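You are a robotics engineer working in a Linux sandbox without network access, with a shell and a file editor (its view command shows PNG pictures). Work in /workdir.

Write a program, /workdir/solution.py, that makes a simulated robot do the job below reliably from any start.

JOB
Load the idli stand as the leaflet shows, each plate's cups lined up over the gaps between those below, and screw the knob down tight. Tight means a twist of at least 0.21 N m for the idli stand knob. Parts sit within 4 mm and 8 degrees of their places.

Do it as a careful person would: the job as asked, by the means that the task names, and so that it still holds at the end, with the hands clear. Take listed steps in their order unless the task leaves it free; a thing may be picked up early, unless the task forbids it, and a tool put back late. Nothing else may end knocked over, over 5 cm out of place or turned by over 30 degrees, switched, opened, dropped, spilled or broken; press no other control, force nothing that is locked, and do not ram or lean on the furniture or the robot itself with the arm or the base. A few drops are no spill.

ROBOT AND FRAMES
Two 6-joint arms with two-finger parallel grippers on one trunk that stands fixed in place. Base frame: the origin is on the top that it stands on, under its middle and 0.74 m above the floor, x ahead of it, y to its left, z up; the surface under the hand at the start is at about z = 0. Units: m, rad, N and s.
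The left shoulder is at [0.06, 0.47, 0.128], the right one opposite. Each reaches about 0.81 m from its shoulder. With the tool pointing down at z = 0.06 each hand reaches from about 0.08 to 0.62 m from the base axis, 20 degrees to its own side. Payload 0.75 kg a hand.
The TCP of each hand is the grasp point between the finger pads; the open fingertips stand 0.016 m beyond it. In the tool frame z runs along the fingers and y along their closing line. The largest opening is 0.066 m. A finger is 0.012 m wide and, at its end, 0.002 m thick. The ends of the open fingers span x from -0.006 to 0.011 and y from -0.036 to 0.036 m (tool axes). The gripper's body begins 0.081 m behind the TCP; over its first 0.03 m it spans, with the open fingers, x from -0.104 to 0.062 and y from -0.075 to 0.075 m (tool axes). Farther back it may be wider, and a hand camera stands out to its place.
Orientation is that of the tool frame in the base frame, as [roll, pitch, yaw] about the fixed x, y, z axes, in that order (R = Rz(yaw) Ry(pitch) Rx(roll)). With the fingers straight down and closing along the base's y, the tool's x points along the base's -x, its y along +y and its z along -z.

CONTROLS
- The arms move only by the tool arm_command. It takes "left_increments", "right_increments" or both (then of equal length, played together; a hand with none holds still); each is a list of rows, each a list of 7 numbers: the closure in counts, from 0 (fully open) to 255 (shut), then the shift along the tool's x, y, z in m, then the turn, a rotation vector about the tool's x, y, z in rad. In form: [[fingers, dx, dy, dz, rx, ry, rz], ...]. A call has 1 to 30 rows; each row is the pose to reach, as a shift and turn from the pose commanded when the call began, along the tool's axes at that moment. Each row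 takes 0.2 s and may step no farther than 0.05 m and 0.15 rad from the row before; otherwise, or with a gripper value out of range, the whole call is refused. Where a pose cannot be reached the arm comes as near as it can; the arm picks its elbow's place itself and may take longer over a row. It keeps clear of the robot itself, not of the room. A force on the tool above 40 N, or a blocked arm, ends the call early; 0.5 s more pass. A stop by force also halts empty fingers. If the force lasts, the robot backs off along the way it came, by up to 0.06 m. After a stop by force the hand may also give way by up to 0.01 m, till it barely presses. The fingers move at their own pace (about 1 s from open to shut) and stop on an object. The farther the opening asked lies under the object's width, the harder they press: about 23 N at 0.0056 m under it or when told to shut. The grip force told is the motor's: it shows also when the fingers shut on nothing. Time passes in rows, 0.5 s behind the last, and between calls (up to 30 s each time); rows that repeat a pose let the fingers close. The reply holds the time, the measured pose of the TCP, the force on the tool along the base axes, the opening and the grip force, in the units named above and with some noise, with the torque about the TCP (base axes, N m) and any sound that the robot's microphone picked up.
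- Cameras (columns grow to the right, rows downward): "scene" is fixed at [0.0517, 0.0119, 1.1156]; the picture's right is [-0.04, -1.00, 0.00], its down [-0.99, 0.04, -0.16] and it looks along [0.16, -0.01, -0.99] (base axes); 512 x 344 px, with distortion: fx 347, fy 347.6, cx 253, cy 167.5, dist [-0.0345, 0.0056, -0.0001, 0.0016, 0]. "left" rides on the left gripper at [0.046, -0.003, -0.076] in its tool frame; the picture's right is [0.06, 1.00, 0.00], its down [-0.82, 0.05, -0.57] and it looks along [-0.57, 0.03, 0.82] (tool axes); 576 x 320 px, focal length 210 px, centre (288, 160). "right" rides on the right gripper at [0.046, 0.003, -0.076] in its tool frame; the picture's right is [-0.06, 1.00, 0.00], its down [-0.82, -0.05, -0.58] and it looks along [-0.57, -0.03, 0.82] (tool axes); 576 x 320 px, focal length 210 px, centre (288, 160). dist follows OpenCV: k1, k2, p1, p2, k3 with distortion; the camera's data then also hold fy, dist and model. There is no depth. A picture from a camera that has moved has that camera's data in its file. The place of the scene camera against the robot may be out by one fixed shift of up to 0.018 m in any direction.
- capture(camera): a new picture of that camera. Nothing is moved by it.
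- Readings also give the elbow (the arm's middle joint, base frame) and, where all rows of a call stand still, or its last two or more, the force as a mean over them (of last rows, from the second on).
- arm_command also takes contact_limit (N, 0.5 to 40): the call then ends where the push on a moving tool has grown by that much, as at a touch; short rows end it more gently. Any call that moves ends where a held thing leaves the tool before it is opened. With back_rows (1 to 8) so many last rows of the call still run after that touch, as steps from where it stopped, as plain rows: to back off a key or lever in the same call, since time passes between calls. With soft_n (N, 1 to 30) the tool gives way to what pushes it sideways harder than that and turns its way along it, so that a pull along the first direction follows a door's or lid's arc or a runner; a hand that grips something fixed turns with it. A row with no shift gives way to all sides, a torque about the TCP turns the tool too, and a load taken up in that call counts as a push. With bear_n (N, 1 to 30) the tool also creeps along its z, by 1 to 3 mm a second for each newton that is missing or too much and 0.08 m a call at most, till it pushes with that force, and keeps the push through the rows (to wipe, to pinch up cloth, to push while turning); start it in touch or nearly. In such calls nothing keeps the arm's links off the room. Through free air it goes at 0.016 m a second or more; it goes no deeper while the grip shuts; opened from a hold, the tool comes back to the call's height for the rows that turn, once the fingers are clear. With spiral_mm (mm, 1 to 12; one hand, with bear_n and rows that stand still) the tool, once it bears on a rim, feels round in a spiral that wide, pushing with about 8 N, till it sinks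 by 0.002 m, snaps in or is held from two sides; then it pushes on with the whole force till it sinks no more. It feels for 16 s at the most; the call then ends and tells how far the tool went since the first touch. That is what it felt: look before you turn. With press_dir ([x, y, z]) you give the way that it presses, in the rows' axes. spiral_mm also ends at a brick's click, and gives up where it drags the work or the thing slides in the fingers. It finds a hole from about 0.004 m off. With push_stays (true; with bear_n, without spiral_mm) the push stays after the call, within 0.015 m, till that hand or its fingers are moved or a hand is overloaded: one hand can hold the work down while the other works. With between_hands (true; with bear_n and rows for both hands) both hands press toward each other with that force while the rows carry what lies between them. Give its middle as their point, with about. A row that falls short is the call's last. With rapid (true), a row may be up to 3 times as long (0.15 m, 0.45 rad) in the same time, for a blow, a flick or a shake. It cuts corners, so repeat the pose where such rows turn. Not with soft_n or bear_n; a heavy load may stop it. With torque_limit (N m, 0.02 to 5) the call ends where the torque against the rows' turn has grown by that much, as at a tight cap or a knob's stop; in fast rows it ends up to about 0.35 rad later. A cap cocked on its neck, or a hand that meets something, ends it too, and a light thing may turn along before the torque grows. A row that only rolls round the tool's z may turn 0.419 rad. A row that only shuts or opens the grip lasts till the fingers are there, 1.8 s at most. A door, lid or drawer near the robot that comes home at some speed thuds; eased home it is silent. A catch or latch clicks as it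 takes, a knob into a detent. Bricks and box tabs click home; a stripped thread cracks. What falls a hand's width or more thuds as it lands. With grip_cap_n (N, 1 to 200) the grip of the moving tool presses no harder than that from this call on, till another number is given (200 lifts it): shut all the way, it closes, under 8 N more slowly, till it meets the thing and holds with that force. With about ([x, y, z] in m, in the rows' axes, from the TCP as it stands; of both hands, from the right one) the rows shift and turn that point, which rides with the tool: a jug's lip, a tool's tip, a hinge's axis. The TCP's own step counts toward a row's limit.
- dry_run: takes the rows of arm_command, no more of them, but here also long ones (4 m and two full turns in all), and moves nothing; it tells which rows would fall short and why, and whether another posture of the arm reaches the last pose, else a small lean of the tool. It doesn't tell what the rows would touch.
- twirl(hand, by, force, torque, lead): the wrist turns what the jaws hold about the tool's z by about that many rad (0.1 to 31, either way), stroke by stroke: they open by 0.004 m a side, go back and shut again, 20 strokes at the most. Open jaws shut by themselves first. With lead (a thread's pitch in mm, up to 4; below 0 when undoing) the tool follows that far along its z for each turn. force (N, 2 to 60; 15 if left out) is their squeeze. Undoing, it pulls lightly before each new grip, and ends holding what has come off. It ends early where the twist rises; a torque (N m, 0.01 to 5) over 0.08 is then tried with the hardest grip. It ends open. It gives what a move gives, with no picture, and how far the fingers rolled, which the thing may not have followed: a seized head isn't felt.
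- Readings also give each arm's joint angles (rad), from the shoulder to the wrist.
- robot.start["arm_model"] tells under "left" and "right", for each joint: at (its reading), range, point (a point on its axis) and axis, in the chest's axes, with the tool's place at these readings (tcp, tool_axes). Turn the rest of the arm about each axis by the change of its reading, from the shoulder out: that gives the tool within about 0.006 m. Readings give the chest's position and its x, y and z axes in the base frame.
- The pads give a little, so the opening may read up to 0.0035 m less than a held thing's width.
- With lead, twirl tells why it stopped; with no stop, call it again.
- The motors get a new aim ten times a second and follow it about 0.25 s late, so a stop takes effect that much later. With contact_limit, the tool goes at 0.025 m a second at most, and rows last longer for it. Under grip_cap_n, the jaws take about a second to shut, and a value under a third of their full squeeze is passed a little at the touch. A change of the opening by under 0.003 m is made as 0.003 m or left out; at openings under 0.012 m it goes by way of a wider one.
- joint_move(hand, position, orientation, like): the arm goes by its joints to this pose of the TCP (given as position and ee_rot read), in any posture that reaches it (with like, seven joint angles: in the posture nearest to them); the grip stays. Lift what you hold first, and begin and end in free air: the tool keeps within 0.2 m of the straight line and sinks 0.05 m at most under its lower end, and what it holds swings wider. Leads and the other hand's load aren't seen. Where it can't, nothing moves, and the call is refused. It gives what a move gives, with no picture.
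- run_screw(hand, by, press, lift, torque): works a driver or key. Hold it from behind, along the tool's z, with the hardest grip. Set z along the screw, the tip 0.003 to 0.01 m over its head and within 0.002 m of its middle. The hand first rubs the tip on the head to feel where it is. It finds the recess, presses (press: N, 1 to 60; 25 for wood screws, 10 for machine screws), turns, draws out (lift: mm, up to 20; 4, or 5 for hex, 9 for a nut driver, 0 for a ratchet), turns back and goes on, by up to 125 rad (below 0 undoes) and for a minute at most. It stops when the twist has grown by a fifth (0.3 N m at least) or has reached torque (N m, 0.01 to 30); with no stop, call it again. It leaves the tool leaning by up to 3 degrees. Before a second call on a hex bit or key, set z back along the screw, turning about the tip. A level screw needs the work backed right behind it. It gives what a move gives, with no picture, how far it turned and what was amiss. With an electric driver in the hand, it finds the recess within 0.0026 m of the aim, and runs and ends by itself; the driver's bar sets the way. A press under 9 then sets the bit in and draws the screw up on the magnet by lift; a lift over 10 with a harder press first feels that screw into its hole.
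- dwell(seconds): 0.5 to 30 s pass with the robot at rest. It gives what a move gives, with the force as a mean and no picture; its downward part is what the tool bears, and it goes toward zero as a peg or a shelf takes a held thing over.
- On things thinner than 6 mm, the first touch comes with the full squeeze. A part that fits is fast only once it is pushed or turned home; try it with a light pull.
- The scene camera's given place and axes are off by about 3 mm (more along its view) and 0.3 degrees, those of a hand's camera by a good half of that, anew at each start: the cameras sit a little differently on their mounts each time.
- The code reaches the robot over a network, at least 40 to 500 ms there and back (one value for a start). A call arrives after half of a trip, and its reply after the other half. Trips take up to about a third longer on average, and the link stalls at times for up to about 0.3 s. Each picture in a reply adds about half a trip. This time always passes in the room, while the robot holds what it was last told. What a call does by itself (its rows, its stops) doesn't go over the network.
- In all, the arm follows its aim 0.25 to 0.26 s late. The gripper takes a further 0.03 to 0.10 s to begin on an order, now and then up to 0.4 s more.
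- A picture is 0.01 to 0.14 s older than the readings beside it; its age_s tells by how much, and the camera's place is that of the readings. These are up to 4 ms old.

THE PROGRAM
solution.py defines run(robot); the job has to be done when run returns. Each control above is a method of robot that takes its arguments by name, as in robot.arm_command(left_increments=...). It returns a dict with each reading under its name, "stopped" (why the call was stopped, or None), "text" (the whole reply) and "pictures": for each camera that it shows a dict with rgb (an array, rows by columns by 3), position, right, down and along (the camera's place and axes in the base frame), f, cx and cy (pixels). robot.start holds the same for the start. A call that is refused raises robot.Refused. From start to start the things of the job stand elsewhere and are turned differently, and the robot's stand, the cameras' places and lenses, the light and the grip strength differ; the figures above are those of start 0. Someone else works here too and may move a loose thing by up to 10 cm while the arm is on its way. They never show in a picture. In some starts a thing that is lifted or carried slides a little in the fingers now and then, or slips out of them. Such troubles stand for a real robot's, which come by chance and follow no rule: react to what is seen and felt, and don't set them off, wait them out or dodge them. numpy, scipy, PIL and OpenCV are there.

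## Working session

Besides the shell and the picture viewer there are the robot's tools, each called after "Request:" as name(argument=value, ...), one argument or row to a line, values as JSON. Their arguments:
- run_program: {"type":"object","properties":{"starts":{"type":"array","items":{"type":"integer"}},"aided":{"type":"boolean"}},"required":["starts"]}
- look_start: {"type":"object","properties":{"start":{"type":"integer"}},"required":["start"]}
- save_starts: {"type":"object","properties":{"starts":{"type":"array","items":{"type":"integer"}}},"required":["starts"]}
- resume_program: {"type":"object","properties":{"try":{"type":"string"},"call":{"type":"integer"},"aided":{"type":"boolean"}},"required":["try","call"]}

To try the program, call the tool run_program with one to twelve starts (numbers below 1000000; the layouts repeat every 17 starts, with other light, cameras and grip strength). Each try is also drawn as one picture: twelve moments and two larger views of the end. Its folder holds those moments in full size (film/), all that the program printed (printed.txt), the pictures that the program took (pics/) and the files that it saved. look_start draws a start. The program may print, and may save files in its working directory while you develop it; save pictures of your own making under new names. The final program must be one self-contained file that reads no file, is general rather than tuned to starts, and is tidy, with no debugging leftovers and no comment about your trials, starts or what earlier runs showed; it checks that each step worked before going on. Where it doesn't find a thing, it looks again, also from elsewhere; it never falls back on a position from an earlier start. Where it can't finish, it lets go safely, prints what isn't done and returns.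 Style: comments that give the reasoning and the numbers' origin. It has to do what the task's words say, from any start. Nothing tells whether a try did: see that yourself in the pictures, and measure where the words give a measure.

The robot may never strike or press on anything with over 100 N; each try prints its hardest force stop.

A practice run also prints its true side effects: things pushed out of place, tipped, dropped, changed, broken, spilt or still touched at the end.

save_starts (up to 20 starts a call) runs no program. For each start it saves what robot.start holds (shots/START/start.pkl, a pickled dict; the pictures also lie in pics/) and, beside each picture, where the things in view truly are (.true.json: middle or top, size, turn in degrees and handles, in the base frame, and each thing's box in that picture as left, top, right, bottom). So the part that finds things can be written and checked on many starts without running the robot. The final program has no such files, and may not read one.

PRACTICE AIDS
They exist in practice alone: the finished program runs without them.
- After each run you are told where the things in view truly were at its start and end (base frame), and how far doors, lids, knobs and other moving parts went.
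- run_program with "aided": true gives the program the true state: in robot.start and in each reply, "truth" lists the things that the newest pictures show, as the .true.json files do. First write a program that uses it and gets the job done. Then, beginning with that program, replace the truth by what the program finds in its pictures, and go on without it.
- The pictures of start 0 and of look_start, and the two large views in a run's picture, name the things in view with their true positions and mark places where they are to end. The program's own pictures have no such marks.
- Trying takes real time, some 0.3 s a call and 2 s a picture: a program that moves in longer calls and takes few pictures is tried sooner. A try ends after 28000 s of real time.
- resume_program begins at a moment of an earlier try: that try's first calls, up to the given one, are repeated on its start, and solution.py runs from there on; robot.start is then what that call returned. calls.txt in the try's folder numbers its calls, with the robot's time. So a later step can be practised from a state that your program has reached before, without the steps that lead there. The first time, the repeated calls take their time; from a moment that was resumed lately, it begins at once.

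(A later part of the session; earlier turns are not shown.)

```bash
cd /workdir; cat src/c_arm.py src/d_find.py src/e_plan.py
```

```text
# ----------------------------------------------------------------- the arms
class Mishap(Exception):
    """A step did not work out. The job takes a fresh look and goes on from what it finds."""


class Arm:
    """Moves one hand to true poses. Commands and readings are in the motors' terms; the world translates."""

    FULL_OPENING = 0.066
    # How far a command must lead each joint, going up and going down in angle, before
    # friction lets it follow (rad). Gravity makes the two unequal. The values are on
    # the low side, so as not to overshoot; every small step corrects them.
    LEAD = {1: np.array([1, -3, -1, 3, 2, 3]) * 1e-3, -1: np.array([-1.5, -34, -12, -4, -7, -4]) * 1e-3}
    SLACK = np.array([0.8, 2.5, 4, 6, 6, 6]) * 1e-3          # a joint is not reversed for less: it jitters as much
    MORE_LEAD = np.array([5, 28, 14, 14, 10, 12]) * 1e-3     # the most that friction adds to that in any posture
    STOPS = np.array([3.0, 1.39, 2.88, 3.0, 2.17, 3.0])      # just short of the joints' ends, which would end a call
    EASY_SPAN = 0.585                                        # shoulder to wrist with the elbow bent by half a radian
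    STIFFNESS = {1: 160, 2: 350}                             # of shoulder and elbow, N m a radian

    def __init__(self, robot, side, world):
        self.robot, self.side, self.world, self.chain = robot, side, world, world.chains[side]
        self.reply = robot.start
        self.opening = self.FULL_OPENING
        self.lead, self.way = dict(self.LEAD), np.ones(6)
        self.held = None     # the thing in the fingers
        self.grip = None     # and its pose in the camera's frame
        self.aim = self.read
        self.regain()

    @property
    def read(self):
        return read_pose(self.reply, self.side)

    @property
    def width(self):
        return self.reply[self.side + "_width"]

    @property
    def twist(self):
        """The torque against a clockwise turn of an upright hand, with the wrist's own friction in it."""
        return -self.read[:3, 2] @ self.reply[self.side + "_ft_torque"]

    @property
    def rolled(self):
        """The last joint's commanded angle."""
        return self.chain.joints(self.aim)[5]

    @property
    def load(self):
        return float(bool(self.held) and self.held.kind in ("plate", "stand"))

    @property
    def tool(self):
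        return self.world.true(self.side, self.read, self.load)[0]

    @property
    def camera(self):
        return self.world.true(self.side, self.read, self.load)[1]

    @property
    def part(self):
        """The true pose of the held thing."""
        return self.camera @ self.grip

    def holding(self, part):
        """The tool pose that gives the held thing this pose."""
        return part @ inverse(self.part) @ self.tool

    def to_read(self, tool):
        """The reading at which the tool truly has this pose."""
        read = tool
        for _ in range(4):
            read = read @ inverse(self.world.true(self.side, read, self.load)[0]) @ tool
        return read

    def regain(self):
        """Rows count from the commanded pose, which is unknown after a stop. An absolute move sets it anew."""
        self.aim = self.read
        try:
            self.reply = self.robot.joint_move(hand=self.side, position=self.reply[self.side + "_position"],
                                               orientation=self.reply[self.side + "_ee_rot"],
                                               like=self.reply[self.side + "_joint angles"])
        except self.robot.Refused:
            pass     # then the reading is the best guess, good to about a centimetre

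    def play(self, poses):
        counts = int(round(255 * (1 - self.opening / self.FULL_OPENING)))
        for first in range(0, len(poses), 30):
            steps = [inverse(self.aim) @ pose for pose in poses[first:first + 30]]
            rows = [[counts, *map(float, step[:3, 3]), *map(float, turn_vector(step[:3, :3]))] for step in steps]
            try:
                self.reply = self.robot.arm_command(**{self.side + "_increments": rows})
            except self.robot.Refused as refusal:
                raise Mishap(f"the {self.side} arm refused a move: {refusal}") from refusal
            self.aim = squared_up(self.aim @ steps[-1])
            # Friction leaves the tool up to 3 cm off its command; more means that it has fallen short.
            short = "out of reach" in self.reply["text"] or np.linalg.norm((self.read - self.aim)[:3, 3]) > 0.05
            if self.reply["stopped"] or short:
                reason = self.reply["stopped"] or "it fell short"
                self.regain()
                raise Mishap(f"the {self.side} arm stopped: {reason}")

    def fingers(self, opening):
        self.opening = opening
        self.play([self.aim] * 3)

    def roll(self, angle, pace=0.21):
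        """Turns the last joint alone, by `pace` a row."""
        # In calls of under half a turn, beyond which a rotation vector would be ambiguous.
        calls = int(abs(angle) / 2.6) + 1
        count = int(abs(angle) / calls / pace) + 1
        for _ in range(calls):
            rows = [self.aim @ spin(2, angle * share) for share in np.arange(1, count + 1) / count / calls]
            self.play(rows + rows[-1:] * 2)

    def press(self, newtons):
        """Adds this much downward push. Done joint by joint, since a lower pose would also push sideways."""
        angles = self.chain.joints(self.aim)
        links = self.chain.links(angles)
        for j, stiffness in self.STIFFNESS.items():
            angles[j] += newtons * np.linalg.norm((links[6] - links[j])[:2, 3]) / stiffness
        self.play(self.path(self.aim, self.chain.links(angles)[6]))

    def fits(self, thing):
        """Whether the shut fingers span the part's width, or its length if it lies. The pads give by up to 3.5 mm."""
        sizes = [GRIP_WIDTH[thing.kind]] + [HEIGHT[thing.kind]] * (thing.tilt == QUARTER)
        return any(-5.5 * MM < self.width - size < 4 * MM for size in sizes)

    def path(self, start, goal, polar=False):
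        """Rows from one pose to another: straight, or swung round the shoulder so as to keep clear of it."""
        hub, ends = frame(self.chain.shoulder), []
        for pose in (start, goal):
            bearing = polar * np.arctan2(*(pose - hub)[1::-1, 3])
            local = spin(2, -bearing) @ inverse(hub) @ pose
            # The heading is taken the way round that passes the arm's own direction, not the wrist's stop.
            heading = polar * heading_of(local)
            ends.append((bearing, heading, local[:3, 3], turn(-UP * heading) @ local[:3, :3]))
        (bearing, heading, first, axes), (last_bearing, last_heading, last, last_axes) = ends
        swing, veer, tip = last_bearing - bearing, last_heading - heading, turn_vector(last_axes @ axes.T)
        length = np.hypot(np.linalg.norm(last - first), swing * max(first[0], last[0]))
        # Rows may be 0.05 m and 0.15 rad long, of which the friction's lead takes up to a third.
        # The ends are eased, which makes the middle rows 1.57 times the mean.
        count = int(1.57 * max(length / 0.028, np.hypot(np.linalg.norm(tip), swing + veer) / 0.1)) + 1
        rows = [hub @ spin(2, bearing + share * swing)
                @ frame(first + share * (last - first), turn(UP * (heading + share * veer)) @ turn(share * tip) @ axes)
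                for share in (1 - np.cos(np.pi * np.arange(1, count + 1) / count)) / 2]
        # A hand that turns on its way can take the wrist farther out than at either end.
        span = max(self.EASY_SPAN, *(np.linalg.norm(self.chain.to_wrist(pose)) for pose in (start, goal)))
        return [self.chain.drawn_in(row, span) for row in rows] if polar else rows

    def follow(self, poses):
        """Goes through read poses, each joint commanded past its goal by the lag that friction gives it."""
        at, rows = self.chain.joints(self.read), [self.aim]
        for pose in poses:
            want = self.chain.joints(pose)
            self.way = np.where(wrap(want - at) * self.way < -self.SLACK, -self.way, self.way)
            at = np.where(wrap(want - at) * self.way > 0, want, at)
            angles = want + np.where(self.way > 0, self.lead[1], self.lead[-1])
            row = self.chain.links(np.clip(angles, -self.STOPS, self.STOPS))[6]
            step = inverse(rows[-1]) @ row
            fits = np.linalg.norm(step[:3, 3]) < 0.048 and np.linalg.norm(turn_vector(step[:3, :3])) < 0.145
            rows += [row] if fits else self.path(rows[-1], row)
        self.play(rows[1:] + rows[-1:] * 2)     # two rows at rest let the arm catch up

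    def move(self, *tools, polar=False):
        """Goes through true tool poses in free air, to within some millimetres."""
        poses = [self.read]
        for tool in tools:
            poses += self.path(poses[-1], self.to_read(tool), polar)
        self.lead = dict(self.LEAD)
        self.follow(poses[1:])

    def rise(self):
        if aloft(self.tool)[2, 3] > self.tool[2, 3] + 0.01:
            self.move(aloft(self.tool))

    def step(self, tool):
        """A short move that also learns the friction here, and so ends within about a millimetre."""
        goal = self.to_read(tool)
        want = self.chain.joints(goal)
        need = wrap(want - self.chain.joints(self.read))
        self.follow(self.path(self.read, goal))
        left = wrap(want - self.chain.joints(self.read))
        for sign, usual in self.LEAD.items():
            # Half of what is left over is learnt, the rest being jitter. The bound keeps the lead
            # from winding up against something that blocks the tool.
            lead = self.lead[sign] + 0.5 * left * (self.way == sign) * (need * sign > 0)
            self.lead[sign] = usual + np.clip(lead - usual, -self.MORE_LEAD, self.MORE_LEAD)

    def settle(self, tool, across=0.8 * MM, along=1.2 * MM, tries=8):
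        """Steps until the tool is this near its goal sideways and in height. Returns how far off and above it is."""
        for _ in range(tries):
            self.step(tool)
            miss = (self.tool - tool)[:3, 3]
            if np.hypot(*miss[:2]) < across and abs(miss[2]) < along:
                break
        return np.hypot(*miss[:2]), miss[2]

    def look(self):
        picture = self.robot.capture(camera=self.side)["pictures"][self.side]
        view = View(picture, self.side, self.chain, self.width, self.load)
        if self.held:
            kind = self.held.kind
            view.blinds.append((self.grip @ frame(UP * SHEET), RADIUS[kind] + 3 * MM) if kind == "plate" else
                               (frame(carry(self.grip, UP * HEIGHT[kind] / 2)), RADIUS[kind] + 6 * MM))
        return view


# ------------------------------------------------------------ finding things
LIKELY = 0.38     # a part scores 0.4 to 0.7 in `likeness`; print and reflections stay under 0.35


class Chart:
    """A picture redrawn as seen from straight above, on a grid that covers what the hands can reach."""

    PITCH = 1.5 * MM
    X, Y = np.meshgrid(np.arange(-0.06, 0.64, PITCH), np.arange(-0.72, 0.72, PITCH))
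    # The circles by which a part is found: its height, then each one's radius and whether it is brighter inside.
    RINGS = {"plate": (SHEET, [(CUP_RADIUS, 1)]),
             "stand": (FOOT, [(RADIUS["stand"], 1)]),
             "knob": (20 * MM, [(15.5 * MM, 1)]),
             "collar": (HEIGHT["collar"], [(RADIUS["collar"], 0.65), (BORE + CHAMFER / 2, -0.35)]),
             "spacer": (HEIGHT["spacer"], [(RADIUS["spacer"], 0.6), (BORE + CHAMFER / 2, -0.4)]),
             "lying spacer": (11 * MM, [(RADIUS["spacer"], 1)])}

    def __init__(self, view, camera, height, image):
        ground = np.dstack([self.X, self.Y, np.full_like(self.X, height)]).astype(np.float32)
        points = carry(inverse(camera).astype(np.float32), ground)
        self.image = sample(image, view.project(points))
        # Lower than about 35 degrees over the table, a spacer's bore no longer shows.
        steep = np.hypot(self.X - camera[0, 3], self.Y - camera[1, 3]) < 1.45 * (camera[2, 3] - height)
        self.valid = (view.sees(points) & steep).astype(np.float32)

    @classmethod
    def place(cls, index):
        return np.array([cls.X.flat[index], cls.Y.flat[index], 0.0])

    @classmethod
    def within(cls, place, radius):
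        return np.hypot(cls.X - place[0], cls.Y - place[1]) < radius

    def rings(self, rings):
        """At each cell: how strongly the rings about it are edges of the right sign, and how much of them is seen."""
        slopes = np.dstack([cv2.Sobel(self.image, -1, *order) for order in ((1, 0), (0, 1))]) / 8
        # Once clear of the grain, an edge counts by its direction alone: steel is dim or glaring as the light falls.
        slopes *= (self.valid / (np.linalg.norm(slopes, axis=2) + 0.015))[..., None]
        half = int(max(radius for radius, _ in rings) / self.PITCH) + 4
        offsets = np.dstack(np.meshgrid(*[np.arange(-half, half + 1.0)] * 2))
        span = np.linalg.norm(offsets, axis=2)
        bands = [np.exp(-0.5 * ((span - radius / self.PITCH) / 0.9) ** 2) for radius, _ in rings]
        kernel = sum(weight * band / band.sum() for band, (_, weight) in zip(bands, rings))
        score = sum(cv2.filter2D(slopes[..., k], -1, -kernel * offsets[..., k] / np.maximum(span, 1)) for k in (0, 1))
        return score, cv2.filter2D(self.valid, -1, abs(kernel))


def likeness(world, views, kind, z):
    """How much each cell looks like the middle of such a part standing at height z (0 to about 0.7), and its yaw."""
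    height, rings = Chart.RINGS[kind]
    charts = (Chart(view, world.camera(view), z + height, view.red if kind == "knob" else view.gray) for view in views)
    score, seen = sum(np.array(chart.rings(rings)) for chart in charts)
    if kind != "plate":
        return score / (seen + 0.5), np.zeros_like(score)
    # Four cups in a square. Before the camera is calibrated each may be some millimetres off.
    score, yaws = cv2.dilate(score, np.ones((3, 3), np.uint8)), np.arange(0, 90, 5) * DEG
    totals = []
    for yaw in yaws:
        cups = np.round(unit(yaw + np.arange(4) * QUARTER)[:, 1::-1] * CUP_RING / Chart.PITCH).astype(int)
        found, shown = (sum(np.roll(layer, cup, (0, 1)) for cup in cups) for layer in (score, seen))
        totals.append(found / np.maximum(shown + 0.5, 3.5))
    return np.max(totals, axis=0), yaws[np.argmax(totals, axis=0)]


def posture(world, views, kind, place):
    """Score, tilt and foot of the pose near `place` that explains the most edge points in these close views."""
    trial, options = Thing(kind, None), []
    trial.doubtful = True
    for trial.tilt in (0.0, *TILTS[kind]):
        for yaw in ALL_ROUND if 0 < trial.tilt < np.pi else [0.0]:
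            foot, rest = upright(place, yaw), resting(kind, trial.tilt)
            freedom = adjoint(inverse(rest)) * [4 * MM, 4 * MM, 0.3 * MM, 0.005, 0.005, 5 * DEG]
            scores, moves = np.zeros(len(views)), []
            for k, view in enumerate(views):
                contour = Contour(view, trial, inverse(world.camera(view)) @ foot @ rest)
                if len(contour.rows) >= 8:
                    motion = align([contour], freedom @ freedom.T)[0]
                    steps = contour.steps(*contour.lay(motion)[:2], 1 + contour.rough / 2)
                    # A point without an edge counts against the pose. Red against no red makes higher steps.
                    height = np.where(contour.rows[:, 9] * (kind == "knob"), 0.3, 0.08)
                    scores[k] = np.sum(np.tanh(steps / height) - 0.5)
                    moves.append(adjoint(rest) @ motion)
            if moves:
                # One upright pose competes with the best of many leaning ones, so it is given a start.
                score = scores.mean() + 1.5 * (not trial.tilt)
                options.append((score, trial.tilt, foot @ twist(np.mean(moves, axis=0))))
    return max(options, key=lambda option: option[0], default=(-np.inf, 0.0, frame(place)))


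def leaflet_distance(world, views):
    """Each cell's distance from the leaflet's foot: from what no view shows as bare table and is no part."""
    least = np.full(Chart.X.shape, np.inf)
    for view in views:
        chart = Chart(view, world.camera(view), 0.0, view.gray)
        table = np.percentile(chart.image[chart.valid > 0], 35)     # most of any view is the dark table
        least = np.minimum(least, np.where(chart.valid > 0, cv2.blur(chart.image, (5, 5)) / table, np.inf))
    bright = np.isfinite(least) & (least > 1.35)
    for thing in world.things:
        bright[Chart.within(world.place(thing), RADIUS[thing.kind] + 0.02)] = False
    bright = cv2.morphologyEx(bright.astype(np.uint8), cv2.MORPH_OPEN, np.ones((9, 9), np.uint8))
    outside, inside = (cv2.distanceTransform(mask, cv2.DIST_L2, 5) for mask in (1 - bright, bright))
    return Chart.PITCH * (outside - inside)


# ----------------------------------------------------------------- planning
ORDER = ("spacer", "plate") * 4 + ("collar", "knob")     # as the leaflet shows
# Height of each part's frame on the loaded stand. The lowest spacer rests on a boss;
# a plate's hub begins 12 mm above the bottom of its cups.
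HUB_FROM, BOSS = 12 * MM, 12 * MM
SEATS = np.cumsum([BOSS] + [HEIGHT[below] - HUB_FROM * (above == "plate") for below, above in zip(ORDER, ORDER[1:])])
# Leaning by 32 degrees, the hand's body passes the rod and its camera still clears a plate's rim.
# At 46 degrees it reaches things close beside the plates, and the camera just clears the table.
# Leaning the other way by 38 degrees, its housing does.
LEAN, FAR_LEAN, BACK_LEAN = 32 * DEG, 46 * DEG, -38 * DEG
MIDDLE_LEAN = 3 * DEG     # of a swing that rights a toppled part
GRIP_WIDTH = {"spacer": 19 * MM, "plate": 20 * MM, "collar": 28.4 * MM, "knob": 32 * MM, "stand": 8 * MM}
# The fingers take a plate's hub, the top of the rod, and the knob well above the collar that it will meet.
GRIP_FROM = {"plate": SHEET, "stand": SEATS[8], "knob": 4 * MM}
PLAY = 14 * MM          # by so much the fingers stand wider than the part that they go round
CRUISE = 0.225          # TCP height at which a plate clears the rod even when the arm sags by 2 cm

Way = namedtuple("Way", "merit arm heading lean")     # a way to put a hand round a thing


def grasp(kind, place, heading, lean, tilt=0.0):
    """The tool pose that holds a part resting at `place`, with 2.5 mm of air under the fingers."""
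    axes = attitude(heading, lean)
    if tilt:
        # The pads take a toppled part by its middle, so as to clear the table however it is turned.
        middle = carry(resting(kind, tilt), UP * MIDDLE[kind])
        return frame(place + UP * max(middle[2], 9.5 * MM) - axes @ [1.5 * MM, 0, 12 * MM], axes)
    # The fingertip's lowest corner goes on the part's axis; an upright hand's own axis does, so as to turn it.
    tip = np.array([7.5 if lean > 0 else -4.5 if lean < 0 else 0, 0, 16]) * MM
    return frame(place + UP * (GRIP_FROM.get(kind, 0) + 2.5 * MM) - axes @ tip, axes)


def next_tilt(tilt):
    """A hand can lean over by a quarter turn, so a part that is more than that from upright takes two goes."""
    return QUARTER * (tilt > QUARTER)


def aloft(tool):
    # An upright hand has less reach at that height, and has only the knob to carry or to clear.
    height = CRUISE - 0.015 * (tool[2, 2] < -0.97)
    return shifted(tool, UP * max(height - tool[2, 3], 0))


def drawn_back(tool, distance):
    return shifted(tool, -distance * unit(heading_of(tool)))


def box(*spans):
    ticks = [np.linspace(low, high, int((high - low) / 15) + 2) for low, high in spans]
    return np.stack(np.meshgrid(*ticks), -1).reshape(-1, 3) * MM


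# Points throughout the hand in the tool frame, from the stated spans and from pictures of it.
HOUSING = box((-104, -64), (-25, 25), (-140, -96))
PALM = np.array([[0, -25, -80], [0, 25, -80]]) * MM
BODY = np.vstack([box((-35, 25), (-75, 75), (-120, -81)),       # the fingers' rail
                  box((35, 62), (-15, 15), (-95, -70)),         # the camera, with the housing opposite it
                  box((-35, 35), (-35, 35), (-240, -120)),      # motor and wrist
                  HOUSING])
BLADE = np.vstack([box((-4.5 - 0.17 * back, 8 + 0.32 * back), (0, 3 + 0.25 * back), (16 - back, 16 - back))
                   for back in range(0, 81, 8)])
HAND = {kind: np.vstack([BODY] + [(BLADE + [0, (width + PLAY) / 2, 0]) * [1, sign, 1] for sign in (-1, 1)])
        for kind, width in GRIP_WIDTH.items()}


def ease(chain, tool):
    """1 where the arm takes this pose with room to spare, 0 at a joint's limit or a singular posture."""
    _, slope, elbow, roll, bend, hand = chain.joints(tool)
    # The robot's own guard keeps the palm 0.175 m from the shoulder's axis.
    palm = np.linalg.norm((carry(tool, PALM) - chain.shoulder)[:, :2], axis=1).min()
    return min(1.0, (elbow - 0.2) / 0.6, (2.85 - elbow) / 0.3, (1.35 - slope) / 0.2, (bend - 0.25) / 0.25,
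               (2.1 - bend) / 0.15, (2.3 - abs(roll)) / 0.5, (2.9 - abs(hand)) / 0.4, (palm - 0.175) / 0.025)


class Room:
    """What the hands must keep clear of: upright columns, and the leaflet."""

    def __init__(self, world, leaflet, loose, stand=None, level=0):
        """`loose` lie on the table, and the stand bears the first `level` parts."""
        self.leaflet = leaflet
        self.margin = 6 * MM     # for what the hand strays on its way down
        # Columns are x, y, radius and height. First the mast between the arms, which leans back from a round foot.
        columns = [(0, 0, 0.053, 0.075), (0, 0, 0.035, 0.11), (0, 0, 0.022, 0.16), (-0.02, 0, 0.025, 0.26),
                   (-0.06, 0, 0.035, 1.0)]
        for chain in world.chains.values():
            columns += [(*chain.shoulder[:2], 0.085, 0.09), (*chain.shoulder[:2], 0.07, 0.19)]
        for thing in loose:
            x, y, z = world.place(thing)
            columns += ([(x, y, RADIUS["plate"], z + SHEET), (x, y, HUB_RADIUS, z + HEIGHT["plate"])]
                        if thing.kind == "plate" else [(x, y, RADIUS[thing.kind], z + HEIGHT[thing.kind])])
        if stand:
            x, y, _ = world.place(stand)
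            columns += [(x, y, THREAD_RADIUS, HEIGHT["stand"]), (x, y, RADIUS["stand"], FOOT)]
            columns += [(x, y, RADIUS["plate"], SEATS[k] + SHEET) for k in range(level) if ORDER[k] == "plate"]
        self.columns = np.array(columns)

    def gaps(self, points):
        """Each point's level distance from each column, and from the leaflet."""
        cells = (points[None, :, :2] - Chart.place(0)[:2]) / Chart.PITCH
        cells = np.clip(cells, 0, np.array(Chart.X.shape[::-1]) - 1)
        # The leaflet leans back by half its height; a little less is assumed.
        return (np.linalg.norm(points[:, None, :2] - self.columns[:, :2], axis=2) - self.columns[:, 2],
                sample(self.leaflet, cells)[0] + 0.4 * points[:, 2])

    def free_radius(self, places):
        columns, leaflet = self.gaps(places)
        return np.minimum(columns.min(axis=1), leaflet)

    def clearance(self, points):
        columns, leaflet = self.gaps(points)
        return min(np.maximum(columns, points[:, 2:] - self.columns[:, 3]).min(), leaflet.min())

    def merit(self, chain, tool, kind):
        """Above 0 if the hand can come straight down to this pose with its fingers round such a part; 1 at best."""
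        merit = min(ease(chain, tool), ease(chain, aloft(tool)))
        if merit > 0:
            # More than 20 mm to spare is no gain.
            merit = min(merit, (self.clearance(carry(tool, HAND[kind])) - self.margin) / (20 * MM))
        # Among equals, the posture with the wrist least turned.
        return merit - 0.02 * abs(chain.joints(tool)[5] * merit)

    def best_hold(self, chain, kind, grip, poses):
        """The merit of the best of these poses for a part that has the pose `grip` in the tool frame, and that pose."""
        return max(((self.merit(chain, pose @ inverse(grip), kind), pose) for pose in poses),
                   key=lambda option: option[0], default=(-1.0, None))
```

```bash
cd /workdir; cat src/f_scene.py; sed -n 1,250p src/g_job.py
```

```text
# ------------------------------------------------------------- what is where
class Scene:
    """Finds the things with the hand cameras and keeps track of them."""

    # Where a hand looks from: x, y toward its own side, z, heading toward its own side, lean (m, degrees).
    # The second round is for what the first has not shown.
    ROUNDS = ([(0.20, 0.42, 0.30, -20, 0), (0.31, 0.42, 0.28, 0, -15), (0.30, 0.20, 0.28, -20, -14),
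               (0.20, 0.20, 0.30, -50, 0), (0.15, 0.20, 0.28, -90, -15), (0.25, 0.25, 0.26, -45, 15)],
              [(0.28, 0.52, 0.25, 20, -20), (0.36, 0.30, 0.25, -10, -20), (0.38, 0.14, 0.25, -70, -5),
               (0.24, 0.14, 0.25, -135, -10), (0.12, 0.14, 0.25, -40, -10), (0.14, 0.28, 0.25, -140, -20),
               (0.28, 0.30, 0.25, -170, -10)])
    REST = (0.22, 0.37, 0.27, -75, 5)     # out of the other hand's way, with the stand in view

    def __init__(self, robot):
        self.world = World({side: Chain(robot.start, side) for side in ("left", "right")})
        self.arms = [Arm(robot, side, self.world) for side in self.world.chains]
        self.parked = []
        self.stand = None
        self.stack = []          # the parts on the rod, from below
        self.leaflet = None      # distance from the leaflet, on the chart's grid
        self.surveyed = False
        self.astray = set()      # kinds of which a part has left the table and may have fallen since

    def loose(self, kind=None):
        """The parts on the table: upright ones first, and of those the nearest to the stand."""
        taken = [self.stand] + self.stack + [arm.held for arm in self.arms]
        things = [thing for thing in self.world.things if thing not in taken and kind in (None, thing.kind)]
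        return sorted(things, key=lambda thing: thing.tilt + self.world.apart(thing, self.rod) if self.stand else 0)

    def plates(self):
        return [thing for thing in self.stack if thing.kind == "plate"]

    @property
    def rod(self):
        return self.world.place(self.stand) * [1, 1, 0]

    @property
    def marker(self):
        """What shows best where the stand is: its top plate, or else its own disc."""
        return ([self.stand] + self.plates())[-1]

    def showing(self):
        """The stand and what no plate covers on it."""
        if not self.stand or any(arm.held is self.stand for arm in self.arms):
            return []
        return [self.stand] + self.stack[self.stack.index(self.marker) if self.plates() else 0:]

    def room(self, level=None, without=()):
        loose = [thing for thing in self.loose() if thing not in without]
        return Room(self.world, self.leaflet, loose, None if level is None else self.stand, level)

    def view(self, arm):
        view = arm.look()
        from_world = inverse(self.world.camera(view))
        view.blinds += [(from_world @ self.world.pose(thing) @ frame(UP * SHEET), RADIUS[thing.kind] + 3 * MM)
                        for thing in self.stack if thing.kind in ("plate", "knob")]
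        return view

    def look(self, arm):
        """Takes a picture and learns from it. Returns it and the things that it confirms."""
        view = self.view(arm)
        known = [thing for thing in self.loose() if not thing.doubtful]
        seen, missed = self.world.observe(view, known + self.showing())
        for thing in seen + missed:
            thing.misses = 0 if thing in seen else thing.misses + 1
        return view, seen

    def shows(self, arm, thing):
        # A second picture, in case the grain spoilt the first.
        return any(thing in self.look(arm)[1] for _ in range(2))

    def confirm(self, arm, thing):
        if not self.shows(arm, thing):
            raise Mishap(f"the {thing.kind} is not where it was seen")

    def watch_stand(self, arm):
        """Has the resting hand make sure that the stand has stayed, before `arm` comes down without seeing it."""
        other, = (other for other in self.arms if other is not arm)
        view = self.view(other)
        hand = inverse(self.world.camera(view)) @ arm.tool @ frame(-UP * 0.07)
        view.blinds.append((frame(hand[:3, 3]), 0.11))
        trial = copy.copy(self.world)     # from that far off it can tell a move, but not refine the place
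        trial.cov = trial.cov.copy()
        trial.loosen([self.marker], [4 * MM, 4 * MM, 0, 0.05])
        _, missed = trial.observe(view, [self.marker])
        if missed or trial.apart(self.marker, self.world.place(self.marker)) > 6 * MM:
            raise Mishap("the stand is not where it was seen")

    def go_to_outlook(self, arm, outlook):
        x, y, z, heading, lean = outlook
        sign = np.sign(arm.chain.shoulder[1])
        arm.opening = Arm.FULL_OPENING
        arm.move(frame([x, sign * y, z], attitude(sign * heading * DEG, lean * DEG)), polar=True)

    def hand_over(self, arm=None):
        """Gives the table to this arm: any other goes to its rest."""
        for other in self.arms:
            if other is not arm and other not in self.parked:
                other.rise()
                self.go_to_outlook(other, self.REST)
        self.parked = [other for other in self.arms if other is not arm]

    def lacking(self):
        return [kind for kind in RADIUS if len(self.world.all(kind)) < max(ORDER.count(kind), 1)]

    def survey(self):
        """Forgets the loose parts and finds them afresh."""
        world, views, sightings = self.world, [], 0
        world.things = [thing for thing in world.things if thing not in self.loose()]
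        self.hand_over()
        for outlooks in self.ROUNDS:
            for arm in self.arms:
                self.hand_over(arm)
                for outlook in outlooks:
                    self.go_to_outlook(arm, outlook)
                    view, seen = self.look(arm)
                    views.append(view)
                    sightings += self.marker in seen
                    # Plates are found at once: they calibrate the arm for the pictures to come.
                    self.find("plate", views[-1:])
            if self.stand and (sightings < 3 or self.marker.misses > 1):
                self.find_stand_again(views)
            for kind in ("plate", "stand", "knob", "collar", "spacer"):
                self.find(kind, views)
            if not self.lacking():
                break
        self.find("spacer", views, lying=True)
        if not self.stand:
            raise Mishap("the stand was not found")
        if self.leaflet is None:
            self.leaflet = leaflet_distance(world, views)
        self.surveyed = True

    def find(self, kind, views, lying=False):
        world = self.world
        if kind not in self.lacking():
            return
        score, yaw = likeness(world, views, "lying " * lying + kind, 0.0)
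        for thing in world.things:
            score[Chart.within(world.place(thing), 0.8 * (RADIUS[thing.kind] + RADIUS[kind]))] = 0
        while kind in self.lacking() and score.max() > LIKELY:
            cell = score.argmax()
            spread = [0.02, 0.02, 0.1 * MM, 0.08] if kind == "plate" else [3 * MM, 3 * MM, 0.1 * MM, 0.0]
            thing = world.add(kind, [*Chart.place(cell), yaw.flat[cell]], spread)
            # From up here a toppled knob looks like an upright one, and a lying spacer like a faint upright one.
            thing.doubtful = lying or kind in self.astray and (kind == "knob" or kind == "spacer" and score.max() < 0.5)
            score[Chart.within(Chart.place(cell), 1.6 * RADIUS[kind])] = 0
            if not thing.doubtful and not sum(len(world.observe(view, [thing])[0]) for view in views):
                world.things.remove(thing)
            elif kind == "stand":
                self.stand = thing

    def find_stand_again(self, views):
        world, marker = self.world, self.marker
        score, yaw = likeness(world, views, marker.kind, world.place(marker)[2])
        score[~Chart.within(self.rod, 0.13)] = 0     # nobody moves it by more than 10 cm
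        cell = score.argmax()
        if score.max() < LIKELY:
            raise Mishap("the stand was not found again")
        self.stand_moved(Chart.place(cell) - self.rod, yaw.flat[cell] - world.yaw(marker))
        for view in views:
            view.blinds = []
            world.observe(view, [marker])

    def stand_moved(self, shift, turned=0.0):
        for thing in [self.stand] + self.stack:
            self.world.mean[thing.index:thing.index + 4] += [*shift[:2], 0, turned]
        self.world.loosen([self.stand] + self.stack, [3 * MM, 3 * MM, 0, 0.05])


# ------------------------------------------------------------------ the job
class Job(Scene):
    FAIR, NARROW = 0.5, 0.3     # grades of merit
    # Farther than this from the shoulder, an upright hand over the rod has the arm nearly straight.
    KNOB_REACH = 0.505
    # Offsets tried if a bore misses the rod. The chamfers take up 2.3 mm, so these leave no gap.
    SEARCH = [np.zeros(3), *(2.5 * MM * unit(np.arange(6) * 60 * DEG)), *(5 * MM * unit(np.arange(10) * 36 * DEG))]
    ROLL = 2.4     # the knob is turned between this and its negative; the wrist's stops are at 3.05
    # The stand alone slips round at under 0.2 N m. This push adds half as much again, and the pads still hold it.
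    PRESS = 7.0
    # 0.21 N m is asked for. The fingers and the stand give way at about 0.33.
    TWIST, LEAST_TWIST, WRIST_FRICTION = 0.26, 0.24, 0.035
    HOVER = 0.045     # so high, the fingers clear all that lies on the table
    PATIENCE = 20     # steps for one part, of which a mishap takes two

    def __init__(self, robot):
        super().__init__(robot)
        self.checked = 0         # so many parts have been seen on their seats
        self.tight = False
        self.bearing = False     # whether the knob has been felt to bear on the collar
        self.barred = []         # tool poses at which taking or leaving a thing has failed

    # ---- choosing
    def gap_yaw(self, level):
        """The yaw that puts a plate's cups over the gaps below. The lowest plate is set square to the robot."""
        return self.world.yaw(self.stack[level - 2]) + QUARTER / 2 if level > 1 else 0.0

    def best_seat(self, arm, level, grip):
        """Merit and pose of the best way to hold a part on its seat, given its pose in the tool frame."""
        kind = ORDER[level]
        yaws = self.gap_yaw(level) + np.arange(4) * QUARTER if kind == "plate" else ALL_ROUND
        poses = [upright(self.rod + UP * SEATS[level], yaw) for yaw in yaws]
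        return self.room().best_hold(arm.chain, kind, grip, poses)

    def best_way(self, thing, foot, room, leans=(LEAN,), headings=None, arms=None, level=None):
        """The best way to take a thing that rests on `foot`; with `level`, such that it can go on to that seat."""
        ways = []
        for arm, lean in product(arms or self.arms, leans):
            onward = 1.0 if level is None else None
            for heading in yaw_of(foot) + np.arange(48) * 7.5 * DEG if headings is None else headings:
                tool = grasp(thing.kind, foot[:3, 3], heading, lean, thing.tilt)
                merit = room.merit(arm.chain, tool, thing.kind) - any(alike(tool, other) for other in self.barred)
                if merit > 0:
                    if onward is None or thing.kind == "plate" and level is not None:
                        onward = self.best_seat(arm, level, inverse(tool) @ foot)[0]
                    merit = 0.9 * min(merit, onward) + 0.1 * min(max(merit, onward), 2 * min(merit, onward))
                    # A plate's hub is narrowest 22.5 degrees from the cups. Held otherwise, it may turn in the fingers.
                    if thing.kind == "plate" and abs(wrap(heading - yaw_of(foot) - 22.5 * DEG, 45 * DEG)) > DEG:
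                        merit *= 0.6
                ways.append(Way(merit, arm, heading, lean))
        return max(ways, key=lambda way: way.merit)

    def way_to_right(self, thing, foot, room):
        """The best way to take a toppled part such that leaning the hand over will right it, and the yaw to give it."""
        swing, options = thing.tilt - next_tilt(thing.tilt), []
        # Any yaw will do for a knob that is upside down, and either end of a spacer.
        for yaw in yaw_of(foot) + ALL_ROUND[::1 if thing.tilt == np.pi else 12 if thing.kind == "spacer" else 24]:
            for heading, lean in ((yaw, MIDDLE_LEAN - swing / 2), (yaw + np.pi, MIDDLE_LEAN + swing / 2)):
                options.append((self.best_way(thing, foot, room, [lean], [heading]), yaw))
        return max(options, key=lambda option: option[0].merit)

    def turns(self):
        """The loose parts with their levels, in order. Those nearest to the stand go first, while there is room."""
        waiting = {kind: self.loose(kind) for kind in ORDER}
        return [(waiting[kind].pop(0), level) for level, kind in enumerate(ORDER)
                if level >= len(self.stack) and waiting[kind]]

    def way_to_seat(self, thing, level, foot=None):
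        """The best way to take an upright part when its turn has come."""
        gone = [other for other, its_level in self.turns() if its_level < level or other.index == thing.index]
        room = self.room(level, gone)
        foot = self.world.foot(thing) if foot is None else foot
        return self.best_way(thing, foot, room, [LEAN * (thing.kind != "knob")], level=level)

    def free_spot(self, thing, level, arm, grip, tilt, least=0.1):
        """The nearest foot on which a hand with this grip can leave the thing so tilted, and take it on from there.

        If there is none of fair merit, one above `least` will do.
        """
        room, left, rest = self.room(len(self.stack), [thing]), copy.copy(thing), resting(thing.kind, tilt)
        left.tilt = tilt
        spots = np.array([[x, y, 0] for x in np.arange(0.09, 0.43, 0.03) for y in np.arange(-0.36, 0.37, 0.03)])
        spots = spots[(room.free_radius(spots) > RADIUS[thing.kind] + 0.025)
                      & (np.linalg.norm(spots - self.rod, axis=1) > 0.19)]
        cost = np.linalg.norm(spots - self.world.place(thing), axis=1)
        if not self.surveyed:     # after a mishap the stand may be up to 10 cm from where it was
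            cost += 3 * np.maximum(0.29 - np.linalg.norm(spots - self.rod, axis=1), 0)
        for tool in self.barred:
            cost += np.linalg.norm((spots - tool[:3, 3])[:, :2], axis=1) < 0.06
        best = None
        for spot in spots[np.argsort(cost)]:
            feet = [upright(spot, yaw) for yaw in ALL_ROUND]
            feet = [foot for foot in feet if not tilt or self.way_to_right(left, foot, room)[0].merit > self.FAIR]
            merit, foot = room.best_hold(arm.chain, thing.kind, grip @ inverse(rest), feet)
            if merit > least and not tilt:
                merit = min(merit, self.way_to_seat(left, level, foot).merit)
            if merit > self.FAIR:
                return foot
            if merit > least:
                best, least = foot, merit
        return best

    def knob_reach(self, places):
        return np.min([np.linalg.norm((places - arm.chain.shoulder)[..., :2], axis=-1) for arm in self.arms], axis=0)

    def spot_for_stand(self):
        """Where the stand had best be for screwing the knob on: within 36 mm of its place, unless that won't do."""
        shifts = np.arange(0, 0.14, 4 * MM)[:, None, None] * unit(np.arange(36) * 10 * DEG)
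        spots = self.rod + shifts.reshape(-1, 3)
        moved, reach = np.linalg.norm(spots - self.rod, axis=1), self.knob_reach(spots) - self.KNOB_REACH
        cost = np.maximum(reach, 0) + 10 * np.maximum(reach - 0.018, 0) + 0.1 * moved + 2 * np.maximum(moved - 0.036, 0)
        blocked = self.room().free_radius(spots) < RADIUS["plate" if self.plates() else "stand"] + 8 * MM
        for thing in self.loose():
            # A plate on the stand must not reach far over one on the table, and the hand needs room at a small part.
            apart = np.linalg.norm(spots - self.world.place(thing), axis=1)
            blocked |= apart < 0.16 * (thing.kind == "plate")
            cost += 0.4 * np.maximum(0.11 - apart, 0)
        return spots[np.argmin(cost + (blocked & (moved > 0)))]

    # ---- handling
    def hover(self, thing, way):
        """Brings the open hand over the pose in which it would hold the thing."""
        tool = grasp(thing.kind, self.world.place(thing) + UP * self.HOVER, way.heading, way.lean, thing.tilt)
        self.hand_over(way.arm)
        way.arm.opening = Arm.FULL_OPENING
        way.arm.move(aloft(tool), polar=True)
        self.watch_stand(way.arm)
        way.arm.move(tool)

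    def close_on(self, thing, way):
        world, arm, kind = self.world, way.arm, thing.kind

        def above(rise):
            return grasp(kind, world.place(thing) + UP * rise, way.heading, way.lean, thing.tilt)

        self.barred.append(above(0))     # unless it succeeds
        self.hover(thing, way)
        self.confirm(arm, thing)
        arm.opening = GRIP_WIDTH[kind] + PLAY
        arm.settle(above(0.022), 2 * MM, 3 * MM)
        arm.step(above(0.012))
        self.confirm(arm, thing)
        arm.step(above(0.006))
        arm.step(above(0.0025))
        if max(arm.settle(above(0), 1.2 * MM, 1.5 * MM, 6)) > 2.2 * MM:
            raise Mishap(f"the fingers did not get round the {kind}")
        arm.fingers(0.0)
        if not arm.fits(thing):
            raise Mishap(f"the fingers did not close on the {kind}")
        self.barred.pop()

    def take(self, thing, way):
        self.close_on(thing, way)
        self.astray.add(thing.kind)
        if thing.tilt:     # the pads have squared it up
            self.world.turn_to(thing, way.heading + QUARTER * round((self.world.yaw(thing) - way.heading) / QUARTER))
        way.arm.held, way.arm.grip = thing, inverse(way.arm.camera) @ self.world.pose(thing)

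    def lift(self, arm):
        tool = shifted(arm.tool, UP * 0.012)
        arm.step(tool)
        # It must rise clear of the plates on the stand.
        away = (arm.part[:3, 3] - self.rod) * [1, 1, 0]
        need = (RADIUS["plate"] + RADIUS[arm.held.kind] + 0.025) * bool(self.plates())
        tool = shifted(tool, away * max(need / np.linalg.norm(away) - 1, 0) + UP * 0.02)
        arm.move(tool)
        self.check_grip(arm)
        arm.rise()

    def check_grip(self, arm):
        """Makes sure that the part is still held, and finds how it lies in the fingers now."""
        if not arm.fits(arm.held):
            raise Mishap(f"the {arm.held.kind} is no longer in the fingers")
        if arm.held.tilt:
            return     # the fingers hide too much of its silhouette
        view, _ = self.look(arm)
        support, grip = refit(view, arm.held, arm.grip, inverse(arm.camera) @ arm.tool)
        if support < 0.35:     # a held part shows 0.5 to 0.9 of its outline
            raise Mishap(f"the {arm.held.kind} does not lie as it should in the fingers")
        arm.grip = grip

    def let_go(self, arm):
        """Opens the fingers and raises them just over the thing."""
        kind, arm.held = arm.held.kind, None
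        arm.fingers(GRIP_WIDTH[kind] + PLAY)
        arm.move(shifted(arm.tool, UP * 0.025))
        arm.fingers(Arm.FULL_OPENING)

    def lower(self, arm, pose):
        """Brings the held thing down to this pose on the table, however it lies in the fingers."""
        def at(height):
            return arm.holding(shifted(pose, UP * height))

        if arm.held is not self.stand:
            arm.move(aloft(at(0)), polar=True)
            if self.surveyed:
                self.watch_stand(arm)
            arm.move(at(0.03))
            self.check_grip(arm)
            arm.step(at(0.015))
        for height in (8 * MM, 3 * MM):
            arm.step(at(height))
        arm.settle(at(0), 3 * MM, tries=3)

    def set_down(self, arm, foot):
        thing, rest = arm.held, resting(arm.held.kind, arm.held.tilt)
        self.barred.append(arm.holding(foot @ rest))     # unless it succeeds
        self.lower(arm, foot @ rest)
        self.barred.pop()
        foot = arm.part @ inverse(rest)
        self.world.put(thing, [*foot[:2, 3], 0, yaw_of(foot)], [2 * MM, 2 * MM, 0.1 * MM, 0.05])
        self.let_go(arm)
        if not thing.tilt:
            self.confirm(arm, thing)
            self.astray.discard(thing.kind)
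        arm.rise()

    def relocate(self, thing, level, way, tilt, least=0.1):
        """Takes a part that way and leaves it so tilted on a free spot. Tells whether there was one."""
        tool = grasp(thing.kind, self.world.place(thing), way.heading, way.lean, thing.tilt)
        foot = self.free_spot(thing, level, way.arm, inverse(tool) @ self.world.pose(thing), tilt, least)
        if foot is not None:
            self.take(thing, way)
            self.lift(way.arm)
            toppled, thing.tilt = bool(thing.tilt), tilt
            self.set_down(way.arm, foot)
            thing.doubtful = toppled     # it may have rolled, or fallen over again
        return foot is not None

    def move_aside(self, thing, level, least, margin=6 * MM):
        """Takes a part as it lies to where the hand will get at it, by a way with more merit than `least`, if any."""
        room, foot = self.room(len(self.stack), [thing]), self.world.foot(thing)
        room.margin = margin
        # The pads go on either side of a toppled part, or on its two ends if it lies level.
        headings = yaw_of(foot) + ALL_ROUND[::6 if thing.tilt == QUARTER else 12] if 0 < thing.tilt < np.pi else None
        leans = [LEAN] if thing.kind == "plate" else [LEAN, 0.0, FAR_LEAN, BACK_LEAN]
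        ways = [self.best_way(thing, foot, room, [lean], headings, [arm]) for arm, lean in product(self.arms, leans)]
        ways.sort(key=lambda way: -way.merit * (1.0 if way.lean == LEAN else 0.6))
        return any(way.merit > least and self.relocate(thing, level, way, thing.tilt, least) for way in ways)

    def stand_up(self, thing, level):
        """Rights a toppled part, or else brings it to where that can be done. Tells whether there was a way."""
        way, yaw = self.way_to_right(thing, self.world.foot(thing), self.room(len(self.stack), [thing]))
        self.world.turn_to(thing, yaw)
        righted = way.merit > 0 and self.relocate(thing, level, way, next_tilt(thing.tilt))
        return righted or self.move_aside(thing, level, 0)

    def make_room(self, thing, level):
```

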